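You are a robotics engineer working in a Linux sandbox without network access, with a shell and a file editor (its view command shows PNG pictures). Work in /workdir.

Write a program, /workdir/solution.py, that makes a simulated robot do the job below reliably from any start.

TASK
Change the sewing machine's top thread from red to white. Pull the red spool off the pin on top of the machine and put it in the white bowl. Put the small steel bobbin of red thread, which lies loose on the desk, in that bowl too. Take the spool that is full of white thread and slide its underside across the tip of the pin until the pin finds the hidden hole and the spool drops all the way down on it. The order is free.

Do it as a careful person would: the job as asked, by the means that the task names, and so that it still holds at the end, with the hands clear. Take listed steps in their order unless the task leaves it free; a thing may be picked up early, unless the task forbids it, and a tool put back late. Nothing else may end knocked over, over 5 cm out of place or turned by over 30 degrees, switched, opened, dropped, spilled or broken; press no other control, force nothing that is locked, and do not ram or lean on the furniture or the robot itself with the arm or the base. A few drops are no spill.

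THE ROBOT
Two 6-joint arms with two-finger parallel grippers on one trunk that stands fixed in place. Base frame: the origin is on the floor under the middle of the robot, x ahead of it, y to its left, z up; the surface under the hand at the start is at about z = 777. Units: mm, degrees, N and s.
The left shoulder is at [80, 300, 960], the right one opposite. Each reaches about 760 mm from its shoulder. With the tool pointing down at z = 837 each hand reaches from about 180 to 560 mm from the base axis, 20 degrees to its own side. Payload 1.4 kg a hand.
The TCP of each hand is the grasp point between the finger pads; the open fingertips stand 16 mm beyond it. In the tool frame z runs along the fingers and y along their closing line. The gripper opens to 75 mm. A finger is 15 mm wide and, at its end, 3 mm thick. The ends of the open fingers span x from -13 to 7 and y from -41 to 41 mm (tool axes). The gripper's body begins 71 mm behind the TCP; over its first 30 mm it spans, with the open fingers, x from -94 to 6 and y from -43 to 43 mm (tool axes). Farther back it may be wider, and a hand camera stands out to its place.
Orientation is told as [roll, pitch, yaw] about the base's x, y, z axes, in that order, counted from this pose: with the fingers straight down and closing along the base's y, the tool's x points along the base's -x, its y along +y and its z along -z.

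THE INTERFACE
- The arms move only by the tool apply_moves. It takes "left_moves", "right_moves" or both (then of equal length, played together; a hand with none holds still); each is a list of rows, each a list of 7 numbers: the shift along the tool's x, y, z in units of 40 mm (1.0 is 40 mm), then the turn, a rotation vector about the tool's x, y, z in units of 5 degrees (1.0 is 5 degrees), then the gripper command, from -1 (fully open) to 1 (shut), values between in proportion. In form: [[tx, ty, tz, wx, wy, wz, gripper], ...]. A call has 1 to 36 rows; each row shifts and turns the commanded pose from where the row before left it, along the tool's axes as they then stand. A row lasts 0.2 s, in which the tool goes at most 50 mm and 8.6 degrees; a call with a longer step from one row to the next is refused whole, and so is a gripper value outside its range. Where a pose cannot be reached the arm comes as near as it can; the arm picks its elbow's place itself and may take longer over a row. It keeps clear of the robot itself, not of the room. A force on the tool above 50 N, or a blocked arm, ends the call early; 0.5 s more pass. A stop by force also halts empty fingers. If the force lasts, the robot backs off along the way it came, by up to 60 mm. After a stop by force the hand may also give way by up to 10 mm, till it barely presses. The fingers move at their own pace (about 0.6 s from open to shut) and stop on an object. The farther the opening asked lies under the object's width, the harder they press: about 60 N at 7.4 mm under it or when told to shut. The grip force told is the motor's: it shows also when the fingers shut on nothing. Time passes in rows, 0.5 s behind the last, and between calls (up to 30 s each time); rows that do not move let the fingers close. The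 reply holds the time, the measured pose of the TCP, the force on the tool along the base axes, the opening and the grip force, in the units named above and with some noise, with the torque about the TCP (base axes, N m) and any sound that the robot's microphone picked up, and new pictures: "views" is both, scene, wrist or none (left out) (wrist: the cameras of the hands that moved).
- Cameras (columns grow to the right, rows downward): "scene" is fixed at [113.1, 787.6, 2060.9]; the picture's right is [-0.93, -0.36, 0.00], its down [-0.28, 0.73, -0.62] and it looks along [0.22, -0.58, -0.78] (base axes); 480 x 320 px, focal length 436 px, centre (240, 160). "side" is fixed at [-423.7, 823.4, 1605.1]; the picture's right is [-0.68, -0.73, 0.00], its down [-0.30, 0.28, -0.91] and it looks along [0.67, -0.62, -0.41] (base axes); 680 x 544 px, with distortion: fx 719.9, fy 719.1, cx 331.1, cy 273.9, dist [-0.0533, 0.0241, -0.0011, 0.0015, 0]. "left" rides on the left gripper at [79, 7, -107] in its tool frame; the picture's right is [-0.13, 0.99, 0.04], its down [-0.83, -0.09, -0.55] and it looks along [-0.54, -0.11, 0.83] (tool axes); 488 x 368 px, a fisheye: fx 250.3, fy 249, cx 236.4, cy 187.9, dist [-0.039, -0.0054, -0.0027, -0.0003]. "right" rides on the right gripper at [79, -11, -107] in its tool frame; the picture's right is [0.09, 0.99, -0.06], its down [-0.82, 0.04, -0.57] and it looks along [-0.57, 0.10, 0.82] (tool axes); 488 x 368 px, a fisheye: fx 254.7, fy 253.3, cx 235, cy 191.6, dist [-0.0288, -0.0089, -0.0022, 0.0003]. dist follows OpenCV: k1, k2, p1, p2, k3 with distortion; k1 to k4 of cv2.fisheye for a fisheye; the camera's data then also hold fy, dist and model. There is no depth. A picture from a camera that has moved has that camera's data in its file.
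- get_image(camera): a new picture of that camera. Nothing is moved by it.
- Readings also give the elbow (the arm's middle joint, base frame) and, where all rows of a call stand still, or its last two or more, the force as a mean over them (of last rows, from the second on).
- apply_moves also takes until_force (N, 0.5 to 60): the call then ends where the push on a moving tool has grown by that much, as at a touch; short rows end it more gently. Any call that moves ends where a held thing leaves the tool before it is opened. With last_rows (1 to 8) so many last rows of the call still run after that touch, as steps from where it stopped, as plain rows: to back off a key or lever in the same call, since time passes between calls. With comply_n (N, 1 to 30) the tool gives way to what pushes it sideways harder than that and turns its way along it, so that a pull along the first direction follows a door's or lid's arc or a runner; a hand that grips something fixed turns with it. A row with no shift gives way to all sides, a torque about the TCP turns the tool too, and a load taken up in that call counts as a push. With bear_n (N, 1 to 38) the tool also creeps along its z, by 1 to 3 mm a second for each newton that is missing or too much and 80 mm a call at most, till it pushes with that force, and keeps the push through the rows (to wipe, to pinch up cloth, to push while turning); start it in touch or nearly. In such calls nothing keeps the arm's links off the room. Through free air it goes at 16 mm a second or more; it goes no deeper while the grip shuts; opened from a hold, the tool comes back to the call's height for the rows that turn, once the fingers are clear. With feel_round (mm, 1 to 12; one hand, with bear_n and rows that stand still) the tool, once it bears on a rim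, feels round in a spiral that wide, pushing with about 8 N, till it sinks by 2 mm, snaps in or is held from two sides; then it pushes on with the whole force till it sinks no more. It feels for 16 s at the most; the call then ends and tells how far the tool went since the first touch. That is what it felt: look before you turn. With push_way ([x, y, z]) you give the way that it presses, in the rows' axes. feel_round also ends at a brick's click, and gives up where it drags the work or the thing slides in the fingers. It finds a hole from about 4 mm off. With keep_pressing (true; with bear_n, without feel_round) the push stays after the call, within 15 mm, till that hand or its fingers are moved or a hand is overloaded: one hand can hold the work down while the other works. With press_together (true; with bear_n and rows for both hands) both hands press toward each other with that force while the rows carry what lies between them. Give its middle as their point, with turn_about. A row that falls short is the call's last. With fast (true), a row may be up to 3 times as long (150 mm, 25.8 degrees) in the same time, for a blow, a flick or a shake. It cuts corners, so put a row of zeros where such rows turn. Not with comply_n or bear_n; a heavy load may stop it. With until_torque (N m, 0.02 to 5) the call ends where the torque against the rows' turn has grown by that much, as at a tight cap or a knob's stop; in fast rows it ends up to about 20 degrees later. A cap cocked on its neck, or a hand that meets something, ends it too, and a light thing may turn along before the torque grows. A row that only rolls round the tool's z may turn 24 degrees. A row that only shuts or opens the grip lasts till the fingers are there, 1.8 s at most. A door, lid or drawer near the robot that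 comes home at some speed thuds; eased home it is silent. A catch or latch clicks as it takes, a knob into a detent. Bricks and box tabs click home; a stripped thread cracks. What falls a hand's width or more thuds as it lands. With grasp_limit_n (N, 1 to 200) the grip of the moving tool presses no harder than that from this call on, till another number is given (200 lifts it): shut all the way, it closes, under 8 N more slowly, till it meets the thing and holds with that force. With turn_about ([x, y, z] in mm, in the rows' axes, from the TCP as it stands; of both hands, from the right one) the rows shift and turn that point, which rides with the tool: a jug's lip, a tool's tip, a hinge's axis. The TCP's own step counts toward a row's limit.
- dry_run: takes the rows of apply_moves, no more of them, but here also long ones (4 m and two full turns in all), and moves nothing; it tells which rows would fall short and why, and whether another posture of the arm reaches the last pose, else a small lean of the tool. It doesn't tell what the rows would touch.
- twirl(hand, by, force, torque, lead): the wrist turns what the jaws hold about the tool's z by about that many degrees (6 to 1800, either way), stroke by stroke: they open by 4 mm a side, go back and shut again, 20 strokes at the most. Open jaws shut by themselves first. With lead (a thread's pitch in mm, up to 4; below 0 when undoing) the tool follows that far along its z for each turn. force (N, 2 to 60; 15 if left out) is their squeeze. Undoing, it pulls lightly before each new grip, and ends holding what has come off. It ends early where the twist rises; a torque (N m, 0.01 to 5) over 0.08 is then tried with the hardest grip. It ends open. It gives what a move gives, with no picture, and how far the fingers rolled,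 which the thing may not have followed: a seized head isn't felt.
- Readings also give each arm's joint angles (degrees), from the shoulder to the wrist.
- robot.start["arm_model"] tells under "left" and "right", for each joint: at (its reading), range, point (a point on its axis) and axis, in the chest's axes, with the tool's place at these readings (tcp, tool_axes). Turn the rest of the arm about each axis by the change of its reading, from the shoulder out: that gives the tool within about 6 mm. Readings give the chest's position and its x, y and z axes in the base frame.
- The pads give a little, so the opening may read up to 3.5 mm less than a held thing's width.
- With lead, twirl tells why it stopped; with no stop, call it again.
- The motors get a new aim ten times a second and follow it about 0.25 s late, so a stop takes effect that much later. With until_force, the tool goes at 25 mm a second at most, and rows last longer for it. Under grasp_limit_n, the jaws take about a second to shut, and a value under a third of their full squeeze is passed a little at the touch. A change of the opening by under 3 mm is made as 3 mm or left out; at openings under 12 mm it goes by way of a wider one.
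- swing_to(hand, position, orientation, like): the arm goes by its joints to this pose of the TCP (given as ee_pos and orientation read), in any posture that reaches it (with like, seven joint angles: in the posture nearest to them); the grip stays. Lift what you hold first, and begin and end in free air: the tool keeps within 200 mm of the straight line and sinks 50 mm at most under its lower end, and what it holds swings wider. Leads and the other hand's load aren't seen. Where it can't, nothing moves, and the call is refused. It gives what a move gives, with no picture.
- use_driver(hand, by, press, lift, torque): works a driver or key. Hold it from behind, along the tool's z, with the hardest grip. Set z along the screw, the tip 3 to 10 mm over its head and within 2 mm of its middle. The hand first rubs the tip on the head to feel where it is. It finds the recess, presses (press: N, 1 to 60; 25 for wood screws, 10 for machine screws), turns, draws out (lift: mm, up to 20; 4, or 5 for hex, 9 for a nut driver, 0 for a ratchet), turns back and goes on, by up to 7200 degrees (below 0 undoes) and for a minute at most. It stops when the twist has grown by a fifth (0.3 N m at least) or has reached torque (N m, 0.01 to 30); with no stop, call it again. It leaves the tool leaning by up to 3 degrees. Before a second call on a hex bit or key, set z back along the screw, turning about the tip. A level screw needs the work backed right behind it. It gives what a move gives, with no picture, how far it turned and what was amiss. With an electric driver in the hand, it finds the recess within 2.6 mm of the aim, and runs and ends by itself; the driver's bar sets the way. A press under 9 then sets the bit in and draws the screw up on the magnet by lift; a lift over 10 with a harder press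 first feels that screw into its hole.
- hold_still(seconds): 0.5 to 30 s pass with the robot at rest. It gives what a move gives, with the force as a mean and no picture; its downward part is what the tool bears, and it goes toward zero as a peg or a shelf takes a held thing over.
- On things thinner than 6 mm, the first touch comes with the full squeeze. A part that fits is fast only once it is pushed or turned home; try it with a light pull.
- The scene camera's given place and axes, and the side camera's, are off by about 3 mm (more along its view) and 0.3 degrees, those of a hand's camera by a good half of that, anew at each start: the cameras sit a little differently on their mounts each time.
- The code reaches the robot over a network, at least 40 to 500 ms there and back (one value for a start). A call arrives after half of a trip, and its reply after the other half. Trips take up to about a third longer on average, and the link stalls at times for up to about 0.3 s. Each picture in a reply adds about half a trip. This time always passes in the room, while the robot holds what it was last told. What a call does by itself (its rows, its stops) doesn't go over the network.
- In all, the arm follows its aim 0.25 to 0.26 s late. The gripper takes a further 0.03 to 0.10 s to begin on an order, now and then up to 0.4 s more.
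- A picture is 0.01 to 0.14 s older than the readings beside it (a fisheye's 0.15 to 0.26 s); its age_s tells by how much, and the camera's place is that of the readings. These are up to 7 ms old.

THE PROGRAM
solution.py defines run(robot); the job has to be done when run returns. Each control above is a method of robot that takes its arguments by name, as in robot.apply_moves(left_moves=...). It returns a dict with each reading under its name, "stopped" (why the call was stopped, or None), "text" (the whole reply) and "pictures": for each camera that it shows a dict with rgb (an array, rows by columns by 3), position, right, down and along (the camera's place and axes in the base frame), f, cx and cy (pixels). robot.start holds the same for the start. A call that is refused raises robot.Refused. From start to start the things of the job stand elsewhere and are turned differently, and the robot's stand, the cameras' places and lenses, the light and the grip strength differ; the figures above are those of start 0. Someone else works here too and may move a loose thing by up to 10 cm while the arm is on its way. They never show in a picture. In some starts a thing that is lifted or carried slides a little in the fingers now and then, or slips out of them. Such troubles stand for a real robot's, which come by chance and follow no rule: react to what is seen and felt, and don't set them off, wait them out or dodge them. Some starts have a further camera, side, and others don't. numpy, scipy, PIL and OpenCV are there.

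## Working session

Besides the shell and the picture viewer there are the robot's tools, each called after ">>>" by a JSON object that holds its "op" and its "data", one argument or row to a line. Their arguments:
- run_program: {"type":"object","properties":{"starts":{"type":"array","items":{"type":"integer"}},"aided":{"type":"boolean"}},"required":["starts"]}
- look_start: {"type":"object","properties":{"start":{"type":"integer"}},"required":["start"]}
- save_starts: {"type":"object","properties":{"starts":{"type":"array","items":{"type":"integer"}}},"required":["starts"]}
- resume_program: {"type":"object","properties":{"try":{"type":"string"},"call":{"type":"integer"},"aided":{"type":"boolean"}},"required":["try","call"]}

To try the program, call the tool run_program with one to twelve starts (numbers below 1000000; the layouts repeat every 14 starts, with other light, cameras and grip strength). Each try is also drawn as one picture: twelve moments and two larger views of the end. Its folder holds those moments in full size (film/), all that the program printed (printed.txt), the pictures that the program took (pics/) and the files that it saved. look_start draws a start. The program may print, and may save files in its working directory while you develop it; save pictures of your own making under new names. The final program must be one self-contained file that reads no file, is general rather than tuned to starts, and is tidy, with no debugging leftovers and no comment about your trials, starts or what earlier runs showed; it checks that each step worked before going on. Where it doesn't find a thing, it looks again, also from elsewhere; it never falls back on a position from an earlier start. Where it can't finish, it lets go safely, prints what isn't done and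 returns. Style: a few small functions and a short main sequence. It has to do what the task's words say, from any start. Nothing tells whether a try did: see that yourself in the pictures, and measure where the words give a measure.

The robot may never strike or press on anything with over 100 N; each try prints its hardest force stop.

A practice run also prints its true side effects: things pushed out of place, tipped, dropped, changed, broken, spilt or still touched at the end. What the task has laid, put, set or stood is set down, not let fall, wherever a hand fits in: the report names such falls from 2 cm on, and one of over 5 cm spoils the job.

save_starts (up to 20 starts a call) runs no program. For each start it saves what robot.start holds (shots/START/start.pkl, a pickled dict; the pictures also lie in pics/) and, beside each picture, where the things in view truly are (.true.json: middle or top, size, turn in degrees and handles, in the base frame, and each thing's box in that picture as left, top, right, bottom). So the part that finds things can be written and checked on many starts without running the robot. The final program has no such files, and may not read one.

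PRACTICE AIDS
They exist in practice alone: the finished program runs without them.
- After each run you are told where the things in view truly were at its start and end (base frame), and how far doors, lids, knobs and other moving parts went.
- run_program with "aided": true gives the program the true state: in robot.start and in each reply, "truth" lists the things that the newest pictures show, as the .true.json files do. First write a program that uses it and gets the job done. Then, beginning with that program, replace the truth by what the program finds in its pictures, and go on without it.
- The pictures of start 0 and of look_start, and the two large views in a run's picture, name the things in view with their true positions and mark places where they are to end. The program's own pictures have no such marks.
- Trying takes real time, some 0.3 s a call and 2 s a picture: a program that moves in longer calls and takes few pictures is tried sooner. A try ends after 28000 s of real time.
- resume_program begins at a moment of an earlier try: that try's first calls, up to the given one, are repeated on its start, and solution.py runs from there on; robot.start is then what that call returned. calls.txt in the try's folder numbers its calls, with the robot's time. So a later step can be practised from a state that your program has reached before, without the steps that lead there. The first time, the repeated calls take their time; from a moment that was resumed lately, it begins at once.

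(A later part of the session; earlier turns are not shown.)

View /workdir/runs/032_start3035/film.png

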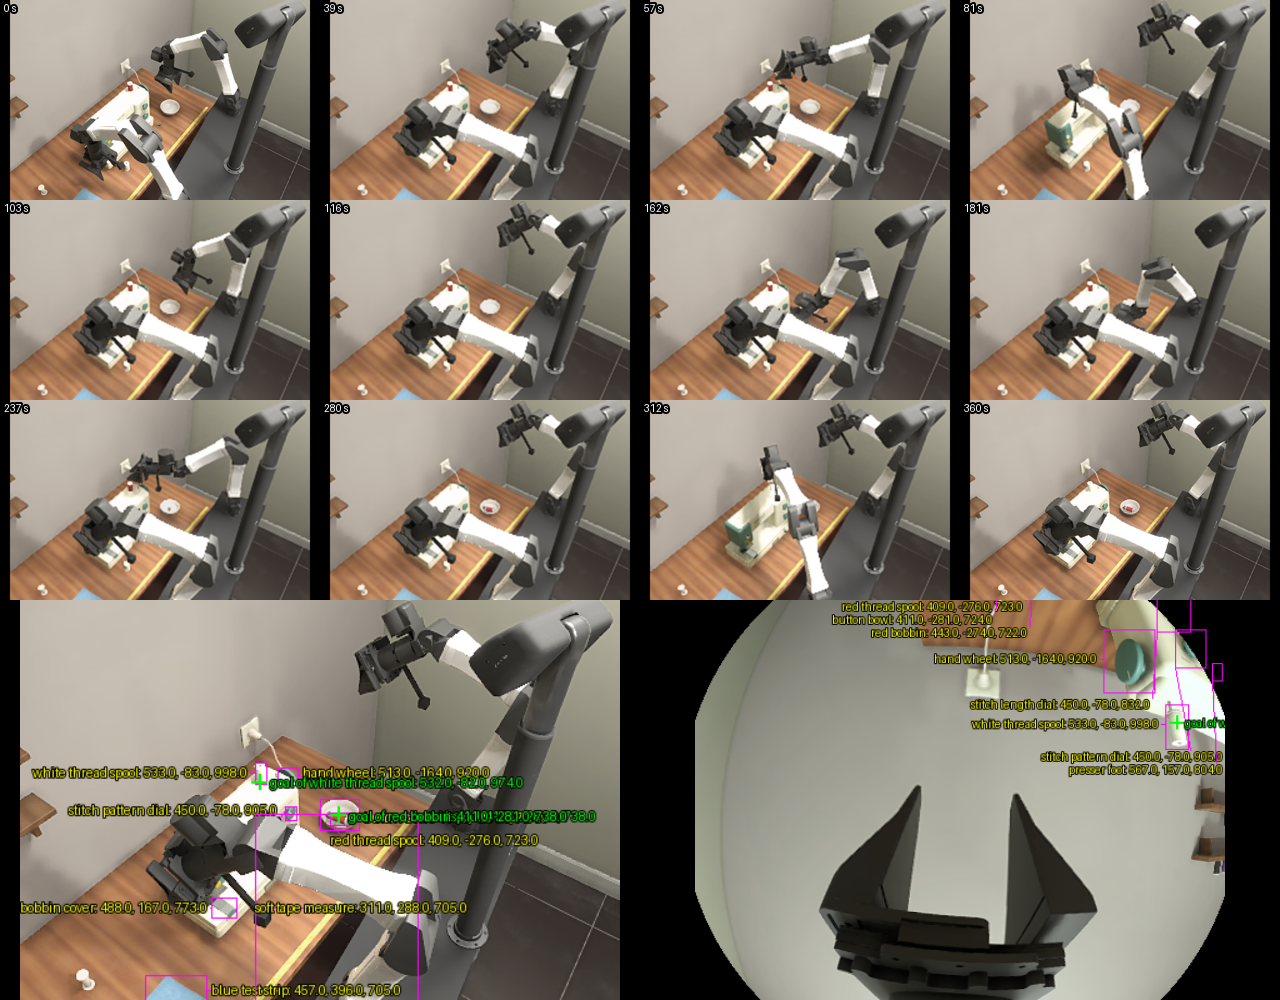

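>>> {"op": "run_program", "data": {
  "starts": [8120,9131,10140,11152,12161,13172,14181]
}}

```text
start 8120: the program ran to its end; ended at 382 s after 195 calls; force stops 0; side effects: none; picture: runs/033_start8120/film.png
truly, at the start (base frame, mm): red thread spool middle [607.0, 18.0, 1099.0], turned -2.0 degrees; button bowl middle [505.0, -251.0, 799.0], turned -78.0 degrees; red bobbin middle [454.0, -43.0, 783.0], turned 15.0 degrees; white thread spool middle [459.0, 370.0, 803.0], turned 83.0 degrees; spool pin top [607.0, 18.0, 1073.0], turned -2.0 degrees; bobbin cover middle [534.0, 286.0, 853.0], slid to 0.0 (shut 0.0, open 33.0); soft tape measure middle [329.0, 401.0, 778.0], its own corners [[316.0, -379.0, 778.0], [358.0, 1180.0, 778.0], [341.0, 1180.0, 778.0], [299.0, -379.0, 778.0]], 100% lying open; start button middle [543.0, 288.0, 954.0], slid to -0.0 (shut 0.0, open 3.0); reverse button middle [543.0, 288.0, 995.0], slid to -0.0 (shut 0.0, open 3.0); needle bar middle [608.0, 282.0, 921.0], slid to 0.1 (shut 0.0, open 29.0); presser foot middle [622.0, 283.0, 887.0], slid to 8.3 (shut 0.0, open 8.0); presser foot lever middle [623.0, 205.0, 957.0], turned to 38.0 degrees (shut 0.0, open 38.0); blue test strip middle [477.0, 533.0, 778.0], its own corners [[396.0, 480.0, 778.0], [562.0, 491.0, 778.0], [558.0, 584.0, 778.0], [392.0, 573.0, 778.0]], 100% lying open; sewing machine middle [600.0, 144.0, 951.0], turned -92.0 degrees; speed slider middle [502.0, 42.0, 824.0], slid to 0.0 (shut 0.0, open 42.0); sewing machine power switch middle [560.0, -59.0, 808.0], slid to 0.0 (shut 0.0, open 10.0)
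truly, at the end (base frame, mm): red thread spool middle [495.0, -251.0, 804.0], turned -52.0 degrees; button bowl middle [505.0, -251.0, 799.0], turned -78.0 degrees; red bobbin middle [525.0, -252.0, 790.0], turned -9.0 degrees; white thread spool middle [607.0, 18.0, 1099.0], turned 32.0 degrees; spool pin top [607.0, 18.0, 1073.0], turned -2.0 degrees; reverse button middle [543.0, 288.0, 995.0], slid to -0.0 (shut 0.0, open 3.0); start button middle [543.0, 288.0, 954.0], slid to -0.0 (shut 0.0, open 3.0); bobbin cover middle [534.0, 286.0, 853.0], slid to 0.0 (shut 0.0, open 33.0); presser foot middle [622.0, 283.0, 887.0], slid to 8.3 (shut 0.0, open 8.0); soft tape measure middle [329.0, 401.0, 778.0], its own corners [[316.0, -379.0, 778.0], [358.0, 1180.0, 778.0], [341.0, 1180.0, 778.0], [299.0, -379.0, 778.0]], 100% lying open; sewing machine middle [600.0, 144.0, 951.0], turned -92.0 degrees; hand wheel middle [595.0, -73.0, 1014.0], turned to -0.0 degrees (shut 0.0, open 360.0); stitch pattern dial middle [517.0, 14.0, 998.0], turned to -35.0 degrees (shut -35.0, open 35.0); blue test strip middle [477.0, 533.0, 778.0], its own corners [[396.0, 480.0, 778.0], [562.0, 491.0, 778.0], [558.0, 584.0, 778.0], [392.0, 573.0, 778.0]], 100% lying open; stitch length dial middle [517.0, 14.0, 917.0], turned to -20.0 degrees (shut -60.0, open 60.0)
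truly, parts that move: bobbin cover slides from 0 (shut) to 33 (open) mm: 0 at the start, 0 to 0 on the way, 0 at the end; start button slides from 0 (shut) to 3 (open) mm: -0 at the start, -0 to -0 on the way, -0 at the end; reverse button slides from 0 (shut) to 3 (open) mm: -0 at the start, -0 to -0 on the way, -0 at the end; needle bar slides from 0 (shut) to 29 (open) mm: 0.1 at the start, 0.1 to 0.1 on the way, 0.1 at the end; presser foot slides from 0 (shut) to 8 (open) mm: 8.3 at the start, 8.3 to 8.3 on the way, 8.3 at the end; presser foot lever turns from 0 (shut) to 38 (open) degrees: 38 at the start, 38 to 38 on the way, 38 at the end; speed slider slides from 0 (shut) to 42 (open) mm: 0 at the start, 0 to 0 on the way, 0 at the end; sewing machine power switch slides from 0 (shut) to 10 (open) mm: 0 at the start, 0 to 0 on the way, 0 at the end

start 9131: the program ran to its end; ended at 349 s after 160 calls; force stops 0; side effects: none; picture: runs/033_start9131/film.png
truly, at the start (base frame, mm): red thread spool middle [530.0, -67.0, 988.0], turned -5.0 degrees; button bowl middle [399.0, -346.0, 719.0], turned -14.0 degrees; red bobbin middle [322.0, -146.0, 705.0], turned 58.0 degrees; white thread spool middle [356.0, 50.0, 723.0], turned -52.0 degrees; spool pin top [530.0, -67.0, 965.0], turned -5.0 degrees; reverse button middle [488.0, 177.0, 895.0], slid to -0.0 (shut 0.0, open 3.0); start button middle [488.0, 177.0, 858.0], slid to -0.0 (shut 0.0, open 3.0); bobbin cover middle [480.0, 175.0, 768.0], slid to 0.0 (shut 0.0, open 30.0); hand wheel middle [513.0, -148.0, 912.0], turned to 0.0 degrees (shut 0.0, open 360.0); needle bar middle [546.0, 168.0, 829.0], slid to 0.1 (shut 0.0, open 26.0); soft tape measure middle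 [303.0, 290.0, 700.0], its own corners [[247.0, -405.0, 700.0], [374.0, 983.0, 700.0], [359.0, 984.0, 700.0], [232.0, -404.0, 700.0]], 100% lying open; blue test strip middle [443.0, 399.0, 700.0], its own corners [[368.0, 357.0, 700.0], [516.0, 357.0, 700.0], [518.0, 440.0, 700.0], [369.0, 440.0, 700.0]], 100% lying open; presser foot middle [558.0, 168.0, 798.0], slid to 7.4 (shut 0.0, open 7.0); stitch pattern dial middle [449.0, -66.0, 897.0], turned to -35.0 degrees (shut -35.0, open 35.0); sewing machine power switch middle [483.0, -133.0, 728.0], slid to 0.0 (shut 0.0, open 9.0); stitch length dial middle [449.0, -66.0, 825.0], turned to -20.0 degrees (shut -60.0, open 60.0)
truly, at the end (base frame, mm): red thread spool middle [390.0, -345.0, 724.0], turned -64.0 degrees; button bowl middle [396.0, -346.0, 719.0], turned -14.0 degrees; red bobbin middle [416.0, -347.0, 712.0], turned 9.0 degrees; white thread spool middle [531.0, -67.0, 988.0], turned -44.0 degrees; spool pin top [530.0, -67.0, 965.0], turned -5.0 degrees; reverse button middle [488.0, 177.0, 895.0], slid to -0.0 (shut 0.0, open 3.0); hand wheel middle [513.0, -148.0, 912.0], turned to 0.0 degrees (shut 0.0, open 360.0); start button middle [488.0, 177.0, 858.0], slid to -0.0 (shut 0.0, open 3.0); stitch pattern dial middle [449.0, -66.0, 897.0], turned to -35.0 degrees (shut -35.0, open 35.0); bobbin cover middle [480.0, 175.0, 768.0], slid to 0.0 (shut 0.0, open 30.0); presser foot middle [558.0, 168.0, 798.0], slid to 7.4 (shut 0.0, open 7.0); stitch length dial middle [449.0, -66.0, 825.0], turned to -20.0 degrees (shut -60.0, open 60.0); black thread spool middle [820.0, 409.0, 1234.0], turned -5.0 degrees; blue test strip middle [443.0, 399.0, 700.0], its own corners [[368.0, 357.0,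 700.0], [516.0, 357.0, 700.0], [518.0, 440.0, 700.0], [369.0, 440.0, 700.0]], 100% lying open
truly, parts that move: reverse button slides from 0 (shut) to 3 (open) mm: -0 at the start, -0 to -0 on the way, -0 at the end; start button slides from 0 (shut) to 3 (open) mm: -0 at the start, -0 to -0 on the way, -0 at the end; bobbin cover slides from 0 (shut) to 30 (open) mm: 0 at the start, 0 to 0 on the way, 0 at the end; hand wheel turns from 0 (shut) to 360 (open) degrees: 0 at the start, 0 to 0 on the way, 0 at the end; needle bar slides from 0 (shut) to 26 (open) mm: 0.1 at the start, 0.1 to 0.1 on the way, 0.1 at the end; presser foot slides from 0 (shut) to 7 (open) mm: 7.4 at the start, 7.4 to 7.4 on the way, 7.4 at the end; stitch pattern dial turns from -35 (shut) to 35 (open) degrees: -35 at the start, -35 to -35 on the way, -35 at the end; sewing machine power switch slides from 0 (shut) to 9 (open) mm: 0 at the start, 0 to 0 on the way, 0 at the end

start 10140: the program ran to its end; ended at 251 s after 137 calls; force stops 0; side effects: none; picture: runs/033_start10140/film.png
truly, at the start (base frame, mm): red thread spool middle [546.0, -567.0, 1135.0], turned -47.0 degrees; button bowl middle [239.0, -714.0, 825.0], turned 89.0 degrees; red bobbin middle [365.0, -557.0, 809.0], turned 43.0 degrees; white thread spool middle [563.0, -311.0, 829.0], turned 86.0 degrees; spool pin top [546.0, -567.0, 1108.0], turned -47.0 degrees; speed slider middle [487.0, -473.0, 851.0], slid to 0.0 (shut 0.0, open 43.0); stitch length dial middle [477.0, -504.0, 947.0], turned to -20.0 degrees (shut -60.0, open 60.0); stitch pattern dial middle [477.0, -504.0, 1030.0], turned to -35.0 degrees (shut -35.0, open 35.0); bobbin cover middle [688.0, -318.0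, 881.0], slid to 0.0 (shut 0.0, open 34.0); sewing machine middle [632.0, -470.0, 982.0], turned -137.0 degrees; sewing machine power switch middle [455.0, -588.0, 835.0], slid to 0.0 (shut 0.0, open 11.0); soft tape measure middle [622.0, -84.0, 803.0], its own corners [[43.0, -644.0, 803.0], [1212.0, 463.0, 803.0], [1200.0, 475.0, 803.0], [31.0, -631.0, 803.0]], 100% lying open; presser foot lever middle [694.0, -441.0, 988.0], turned to 38.0 degrees (shut 0.0, open 38.0); needle bar middle [740.0, -375.0, 951.0], slid to 0.1 (shut 0.0, open 30.0); presser foot middle [750.0, -384.0, 916.0], slid to 8.6 (shut 0.0, open 9.0); hand wheel middle [470.0, -624.0, 1047.0], turned to 0.0 degrees (shut 0.0, open 360.0)
truly, at the end (base frame, mm): red thread spool middle [234.0, -696.0, 830.0], turned -131.0 degrees; button bowl middle [234.0, -706.0, 825.0], turned 90.0 degrees; red bobbin middle [241.0, -728.0, 816.0], turned 15.0 degrees; white thread spool middle [546.0, -565.0, 1135.0], turned 54.0 degrees; spool pin top [546.0, -567.0, 1108.0], turned -47.0 degrees; stitch pattern dial middle [477.0, -504.0, 1030.0], turned to -35.0 degrees (shut -35.0, open 35.0); stitch length dial middle [477.0, -504.0, 947.0], turned to -20.0 degrees (shut -60.0, open 60.0); hand wheel middle [470.0, -624.0, 1047.0], turned to 0.0 degrees (shut 0.0, open 360.0); sewing machine middle [632.0, -470.0, 982.0], turned -137.0 degrees; speed slider middle [487.0, -473.0, 851.0], slid to 0.0 (shut 0.0, open 43.0); reverse button middle [696.0, -323.0, 1028.0], slid to -0.0 (shut 0.0, open 3.0); start button middle [696.0, -323.0, 985.0], slid to -0.0 (shut 0.0, open 3.0); sewing machine power switch middle [455.0, -588.0, 835.0], slid to 0.0 (shut 0.0, open 11.0); bobbin cover middle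 [688.0, -318.0, 881.0], slid to 0.0 (shut 0.0, open 34.0); needle bar middle [740.0, -375.0, 951.0], slid to 0.1 (shut 0.0, open 30.0); presser foot middle [750.0, -384.0, 916.0], slid to 8.6 (shut 0.0, open 9.0)
truly, parts that move: speed slider slides from 0 (shut) to 43 (open) mm: 0 at the start, 0 to 0 on the way, 0 at the end; stitch length dial turns from -60 (shut) to 60 (open) degrees: -20 at the start, -20 to -20 on the way, -20 at the end; stitch pattern dial turns from -35 (shut) to 35 (open) degrees: -35 at the start, -35 to -35 on the way, -35 at the end; bobbin cover slides from 0 (shut) to 34 (open) mm: 0 at the start, 0 to 0 on the way, 0 at the end; sewing machine power switch slides from 0 (shut) to 11 (open) mm: 0 at the start, 0 to 0 on the way, 0 at the end; presser foot lever turns from 0 (shut) to 38 (open) degrees: 38 at the start, 38 to 38 on the way, 38 at the end; needle bar slides from 0 (shut) to 30 (open) mm: 0.1 at the start, 0.1 to 0.1 on the way, 0.1 at the end; presser foot slides from 0 (shut) to 9 (open) mm: 8.6 at the start, 8.6 to 8.6 on the way, 8.6 at the end

start 11152: the program ran to its end; ended at 346 s after 165 calls; force stops 0; side effects: none; picture: runs/033_start11152/film.png
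truly, at the start (base frame, mm): red thread spool middle [568.0, 15.0, 1022.0], turned -2.0 degrees; button bowl middle [423.0, -224.0, 744.0], turned 62.0 degrees; red bobbin middle [359.0, 157.0, 730.0], turned 86.0 degrees; white thread spool middle [430.0, 315.0, 748.0], turned -9.0 degrees; spool pin top [568.0, 15.0, 998.0], turned -2.0 degrees; start button middle [513.0, 264.0, 887.0], slid to -0.0 (shut 0.0, open 3.0); reverse button middle [513.0, 264.0, 926.0], slid to -0.0 (shut 0.0, open 3.0); bobbin cover middle [505.0, 263.0, 794.0], slid to 0.0 (shut 0.0, open 31.0); needle bar middle [573.0, 259.0, 857.0], slid to 0.1 (shut 0.0, open 27.0); soft tape measure middle [316.0, 371.0, 725.0], its own corners [[294.0, -348.0, 725.0], [353.0, 1090.0, 725.0], [338.0, 1090.0, 725.0], [279.0, -347.0, 725.0]], 100% lying open; presser foot middle [585.0, 259.0, 826.0], slid to 7.7 (shut 0.0, open 8.0); presser foot lever middle [585.0, 187.0, 891.0], turned to 38.0 degrees (shut 0.0, open 38.0); sewing machine middle [564.0, 131.0, 885.0], turned -92.0 degrees; blue test strip middle [455.0, 492.0, 725.0], its own corners [[379.0, 444.0, 725.0], [532.0, 452.0, 725.0], [530.0, 537.0, 725.0], [377.0, 530.0, 725.0]], 100% lying open; hand wheel middle [555.0, -69.0, 943.0], turned to 0.0 degrees (shut 0.0, open 360.0); speed slider middle [472.0, 38.0, 768.0], slid to 0.0 (shut 0.0, open 38.0)
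truly, at the end (base frame, mm): red thread spool middle [418.0, -226.0, 750.0], turned -47.0 degrees; button bowl middle [423.0, -225.0, 744.0], turned 62.0 degrees; red bobbin middle [444.0, -224.0, 737.0], turned 46.0 degrees; white thread spool middle [568.0, 15.0, 1022.0], turned -46.0 degrees; spool pin top [568.0, 15.0, 998.0], turned -2.0 degrees; reverse button middle [513.0, 264.0, 926.0], slid to -0.0 (shut 0.0, open 3.0); start button middle [513.0, 264.0, 887.0], slid to -0.0 (shut 0.0, open 3.0); needle bar middle [573.0, 259.0, 857.0], slid to 0.1 (shut 0.0, open 27.0); bobbin cover middle [505.0, 263.0, 794.0], slid to 0.0 (shut 0.0, open 31.0); presser foot middle [585.0, 259.0, 826.0], slid to 7.7 (shut 0.0, open 8.0); hand wheel middle [555.0, -69.0, 943.0], turned to -0.0 degrees (shut 0.0, open 360.0); sewing machine middle [564.0, 131.0, 885.0], turned -92.0 degrees; stitch pattern dial middle [485.0, 12.0, 928.0], turned to -35.0 degrees (shut -35.0, open 35.0); soft tape measure middle [316.0, 371.0, 725.0], its own corners [[294.0, -348.0, 725.0], [353.0, 1090.0, 725.0], [338.0, 1090.0, 725.0], [279.0, -347.0, 725.0]], 100% lying open; blue test strip middle [455.0, 492.0, 725.0], its own corners [[379.0, 444.0, 725.0], [532.0, 452.0, 725.0], [530.0, 537.0, 725.0], [377.0, 530.0, 725.0]], 100% lying open
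truly, parts that move: start button slides from 0 (shut) to 3 (open) mm: -0 at the start, -0 to -0 on the way, -0 at the end; reverse button slides from 0 (shut) to 3 (open) mm: -0 at the start, -0 to -0 on the way, -0 at the end; bobbin cover slides from 0 (shut) to 31 (open) mm: 0 at the start, 0 to 0 on the way, 0 at the end; needle bar slides from 0 (shut) to 27 (open) mm: 0.1 at the start, 0.1 to 0.1 on the way, 0.1 at the end; presser foot slides from 0 (shut) to 8 (open) mm: 7.7 at the start, 7.7 to 7.7 on the way, 7.7 at the end; presser foot lever turns from 0 (shut) to 38 (open) degrees: 38 at the start, 38 to 38 on the way, 38 at the end; hand wheel turns from 0 (shut) to 360 (open) degrees: 0 at the start, 0 to 0 on the way, -0 at the end; speed slider slides from 0 (shut) to 38 (open) mm: 0 at the start, 0 to 0 on the way, 0 at the end

start 12161: the program ran to its end; ended at 296 s after 162 calls; force stops 0; side effects: none; picture: runs/033_start12161/film.png
truly, at the start (base frame, mm): red thread spool middle [744.0, 297.0, 1112.0], turned 39.0 degrees; button bowl middle [795.0, 59.0, 810.0], turned 82.0 degrees; red bobbin middle [617.0, 88.0, 794.0], turned -86.0 degrees; white thread spool middle [527.0, 296.0, 814.0], turned 40.0 degrees; spool pin top [744.0, 297.0, 1086.0], turned 39.0 degrees; soft tape measure middle [281.0, 403.0, 789.0], its own corners [[785.0, -196.0, 789.0], [-210.0, 1012.0, 789.0], [-223.0, 1001.0, 789.0], [772.0, -206.0, 789.0]], 100% lying open; bobbin cover middle [512.0, 451.0, 864.0], slid to 0.0 (shut 0.0, open 33.0); start button middle [518.0, 459.0, 966.0], slid to -0.0 (shut 0.0, open 3.0); reverse button middle [518.0, 459.0, 1007.0], slid to -0.0 (shut 0.0, open 3.0); speed slider middle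 [648.0, 246.0, 835.0], slid to 0.0 (shut 0.0, open 42.0); needle bar middle [570.0, 498.0, 933.0], slid to 0.1 (shut 0.0, open 29.0); presser foot middle [580.0, 507.0, 898.0], slid to 8.3 (shut 0.0, open 8.0); sewing machine middle [656.0, 387.0, 963.0], turned -51.0 degrees; presser foot lever middle [632.0, 449.0, 969.0], turned to 38.0 degrees (shut 0.0, open 38.0); stitch length dial middle [678.0, 234.0, 929.0], turned to -20.0 degrees (shut -60.0, open 60.0); stitch pattern dial middle [678.0, 234.0, 1009.0], turned to -35.0 degrees (shut -35.0, open 35.0)
truly, at the end (base frame, mm): red thread spool middle [799.0, 63.0, 808.0], turned 27.0 degrees; button bowl middle [796.0, 59.0, 810.0], turned 82.0 degrees; red bobbin middle [774.0, 50.0, 801.0], turned 75.0 degrees; white thread spool middle [743.0, 296.0, 1112.0], turned 76.0 degrees; spool pin top [744.0, 297.0, 1086.0], turned 39.0 degrees; reverse button middle [518.0, 459.0, 1007.0], slid to -0.0 (shut 0.0, open 3.0); start button middle [518.0, 459.0, 966.0], slid to -0.0 (shut 0.0, open 3.0); bobbin cover middle [512.0, 451.0, 864.0], slid to 0.0 (shut 0.0, open 33.0); stitch pattern dial middle [678.0, 234.0, 1009.0], turned to -35.0 degrees (shut -35.0, open 35.0); sewing machine middle [656.0, 387.0, 963.0], turned -51.0 degrees; soft tape measure middle [281.0, 403.0, 789.0], its own corners [[785.0, -196.0, 789.0], [-210.0, 1012.0, 789.0], [-223.0, 1001.0, 789.0], [772.0, -206.0, 789.0]], 100% lying open; stitch length dial middle [678.0, 234.0, 929.0], turned to -20.0 degrees (shut -60.0, open 60.0); speed slider middle [648.0, 246.0, 835.0], slid to 0.0 (shut 0.0, open 42.0); blue test strip middle [306.0, 601.0, 789.0], its own corners [[279.0, 508.0, 789.0], [398.0, 625.0, 789.0], [333.0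, 692.0, 789.0], [215.0, 575.0, 789.0]], 100% lying open
truly, parts that move: bobbin cover slides from 0 (shut) to 33 (open) mm: 0 at the start, 0 to 0 on the way, 0 at the end; start button slides from 0 (shut) to 3 (open) mm: -0 at the start, -0 to -0 on the way, -0 at the end; reverse button slides from 0 (shut) to 3 (open) mm: -0 at the start, -0 to -0 on the way, -0 at the end; speed slider slides from 0 (shut) to 42 (open) mm: 0 at the start, 0 to 0 on the way, 0 at the end; needle bar slides from 0 (shut) to 29 (open) mm: 0.1 at the start, 0.1 to 0.1 on the way, 0.1 at the end; presser foot slides from 0 (shut) to 8 (open) mm: 8.3 at the start, 8.3 to 8.3 on the way, 8.3 at the end; presser foot lever turns from 0 (shut) to 38 (open) degrees: 38 at the start, 38 to 38 on the way, 38 at the end; stitch length dial turns from -60 (shut) to 60 (open) degrees: -20 at the start, -20 to -20 on the way, -20 at the end

start 13172: the program ran to its end; ended at 347 s after 174 calls; force stops 0; side effects: none; picture: runs/033_start13172/film.png
truly, at the start (base frame, mm): red thread spool middle [595.0, 563.0, 1129.0], turned 40.0 degrees; button bowl middle [724.0, 252.0, 820.0], turned -128.0 degrees; red bobbin middle [499.0, 340.0, 804.0], turned -53.0 degrees; white thread spool middle [255.0, 687.0, 824.0], turned -117.0 degrees; spool pin top [595.0, 563.0, 1103.0], turned 40.0 degrees; speed slider middle [497.0, 509.0, 846.0], slid to 0.0 (shut 0.0, open 43.0); stitch length dial middle [528.0, 497.0, 942.0], turned to -20.0 degrees (shut -60.0, open 60.0); stitch pattern dial middle [528.0, 497.0, 1025.0], turned to -35.0 degrees (shut -35.0, open 35.0); sewing machine power switch middle [610.0, 471.0, 830.0], slid to 0.0 (shut 0.0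, open 11.0); hand wheel middle [647.0, 483.0, 1042.0], turned to -0.0 degrees (shut 0.0, open 360.0); sewing machine middle [504.0, 654.0, 977.0], turned -50.0 degrees; bobbin cover middle [356.0, 719.0, 876.0], slid to 0.0 (shut 0.0, open 34.0); start button middle [362.0, 726.0, 980.0], slid to -0.0 (shut 0.0, open 3.0); reverse button middle [362.0, 726.0, 1022.0], slid to -0.0 (shut 0.0, open 3.0)
truly, at the end (base frame, mm): red thread spool middle [722.0, 241.0, 818.0], turned 81.0 degrees; button bowl middle [725.0, 252.0, 820.0], turned -128.0 degrees; red bobbin middle [732.0, 273.0, 811.0], turned -1.0 degrees; white thread spool middle [595.0, 562.0, 1129.0], turned -177.0 degrees; spool pin top [595.0, 563.0, 1103.0], turned 40.0 degrees; stitch pattern dial middle [528.0, 497.0, 1025.0], turned to -35.0 degrees (shut -35.0, open 35.0); stitch length dial middle [528.0, 497.0, 942.0], turned to -20.0 degrees (shut -60.0, open 60.0); hand wheel middle [647.0, 483.0, 1042.0], turned to 0.0 degrees (shut 0.0, open 360.0); speed slider middle [497.0, 509.0, 846.0], slid to 0.0 (shut 0.0, open 43.0); sewing machine middle [504.0, 654.0, 977.0], turned -50.0 degrees; reverse button middle [362.0, 726.0, 1022.0], slid to -0.0 (shut 0.0, open 3.0); sewing machine power switch middle [610.0, 471.0, 830.0], slid to 0.0 (shut 0.0, open 11.0); start button middle [362.0, 726.0, 980.0], slid to -0.0 (shut 0.0, open 3.0); bobbin cover middle [356.0, 719.0, 876.0], slid to 0.0 (shut 0.0, open 34.0)
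truly, parts that move: speed slider slides from 0 (shut) to 43 (open) mm: 0 at the start, 0 to 0 on the way, 0 at the end; stitch length dial turns from -60 (shut) to 60 (open) degrees: -20 at the start, -20 to -20 on the way, -20 at the end; stitch pattern dial turns from -35 (shut) to 35 (open) degrees: -35 at the start, -35 to -35 on the way, -35 at the end; sewing machine power switch slides from 0 (shut) to 11 (open) mm: 0 at the start, 0 to 0 on the way, 0 at the end; hand wheel turns from 0 (shut) to 360 (open) degrees: -0 at the start, -0 to -0 on the way, 0 at the end; bobbin cover slides from 0 (shut) to 34 (open) mm: 0 at the start, 0 to 0 on the way, 0 at the end; start button slides from 0 (shut) to 3 (open) mm: -0 at the start, -0 to -0 on the way, -0 at the end; reverse button slides from 0 (shut) to 3 (open) mm: -0 at the start, -0 to -0 on the way, -0 at the end

start 14181: the program ran to its end; ended at 290 s after 162 calls; force stops 0; side effects: none; picture: runs/033_start14181/film.png
truly, at the start (base frame, mm): red thread spool middle [762.0, -191.0, 1121.0], turned -7.0 degrees; button bowl middle [604.0, -430.0, 813.0], turned 46.0 degrees; red bobbin middle [552.0, -130.0, 797.0], turned 111.0 degrees; white thread spool middle [625.0, -77.0, 817.0], turned 94.0 degrees; spool pin top [762.0, -191.0, 1094.0], turned -7.0 degrees; soft tape measure middle [513.0, 224.0, 791.0], its own corners [[428.0, -570.0, 791.0], [615.0, 1017.0, 791.0], [598.0, 1019.0, 791.0], [411.0, -568.0, 791.0]], 100% lying open; stitch length dial middle [669.0, -188.0, 934.0], turned to -20.0 degrees (shut -60.0, open 60.0); speed slider middle [657.0, -158.0, 838.0], slid to 0.0 (shut 0.0, open 43.0); blue test strip middle [677.0, 346.0,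 791.0], its own corners [[589.0, 300.0, 791.0], [760.0, 295.0, 791.0], [764.0, 390.0, 791.0], [594.0, 395.0, 791.0]], 100% lying open; stitch pattern dial middle [669.0, -188.0, 1016.0], turned to -35.0 degrees (shut -35.0, open 35.0); hand wheel middle [741.0, -284.0, 1033.0], turned to 0.0 degrees (shut 0.0, open 360.0); bobbin cover middle [713.0, 88.0, 868.0], slid to 0.0 (shut 0.0, open 34.0); start button middle [722.0, 89.0, 972.0], slid to -0.0 (shut 0.0, open 3.0); reverse button middle [722.0, 89.0, 1014.0], slid to -0.0 (shut 0.0, open 3.0); sewing machine middle [767.0, -63.0, 969.0], turned -97.0 degrees
truly, at the end (base frame, mm): red thread spool middle [597.0, -421.0, 819.0], turned -78.0 degrees; button bowl middle [604.0, -430.0, 813.0], turned 46.0 degrees; red bobbin middle [622.0, -433.0, 804.0], turned 75.0 degrees; white thread spool middle [762.0, -191.0, 1121.0], turned 13.0 degrees; spool pin top [762.0, -191.0, 1094.0], turned -7.0 degrees; stitch pattern dial middle [669.0, -188.0, 1016.0], turned to -35.0 degrees (shut -35.0, open 35.0); hand wheel middle [741.0, -284.0, 1033.0], turned to -0.0 degrees (shut 0.0, open 360.0); stitch length dial middle [669.0, -188.0, 934.0], turned to -20.0 degrees (shut -60.0, open 60.0); soft tape measure middle [513.0, 224.0, 791.0], its own corners [[428.0, -570.0, 791.0], [615.0, 1017.0, 791.0], [598.0, 1019.0, 791.0], [411.0, -568.0, 791.0]], 100% lying open; speed slider middle [657.0, -158.0, 838.0], slid to 0.0 (shut 0.0, open 43.0)
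truly, parts that move: stitch length dial turns from -60 (shut) to 60 (open) degrees: -20 at the start, -20 to -20 on the way, -20 at the end; speed slider slides from 0 (shut) to 43 (open) mm: 0 at the start, 0 to 0 on the way, 0 at the end; stitch pattern dial turns from -35 (shut) to 35 (open) degrees: -35 at the start, -35 to -35 on the way, -35 at the end; hand wheel turns from 0 (shut) to 360 (open) degrees: 0 at the start, 0 to 0 on the way, -0 at the end; bobbin cover slides from 0 (shut) to 34 (open) mm: 0 at the start, 0 to 0 on the way, 0 at the end; start button slides from 0 (shut) to 3 (open) mm: -0 at the start, -0 to -0 on the way, -0 at the end; reverse button slides from 0 (shut) to 3 (open) mm: -0 at the start, -0 to -0 on the way, -0 at the end; presser foot lever turns from 0 (shut) to 38 (open) degrees: 38 at the start, 38 to 38 on the way, 38 at the end
```

```bash
cd /workdir; cmp solution.py keep/main_032.py && echo same; wc -l solution.py; cat runs/032*/printed.txt runs/033*/printed.txt | wc -c; grep -n -i 'trial\|debug\|earlier run\|todo\|workdir' solution.py; grep -n 'print(' solution.py; tail -16 solution.py
```

```text
same
1068 solution.py
0
1051:            print(f"Trouble with the {thing.name}: {trouble}")
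1065:        print(f"Stopped: {trouble}")
1068:            print(f"Not done: the {thing.name} is not seen {home}.")


def run(robot):
    work = Workplace(robot)
    try:
        get_bearings(work)
        survey(work, [BOWL, BOBBIN, WHITE_SPOOL])
        persist(work, put_in_bowl, BOBBIN)
        persist(work, put_in_bowl, RED_SPOOL)
        persist(work, put_on_pin, WHITE_SPOOL)
        work.park(work.hands)
    except (Trouble, robot.Refused) as trouble:
        print(f"Stopped: {trouble}")
    for thing, home in [(BOBBIN, "in the bowl"), (RED_SPOOL, "in the bowl"), (WHITE_SPOOL, "on the pin")]:
        if not is_home(work, thing):
            print(f"Not done: the {thing.name} is not seen {home}.")
```

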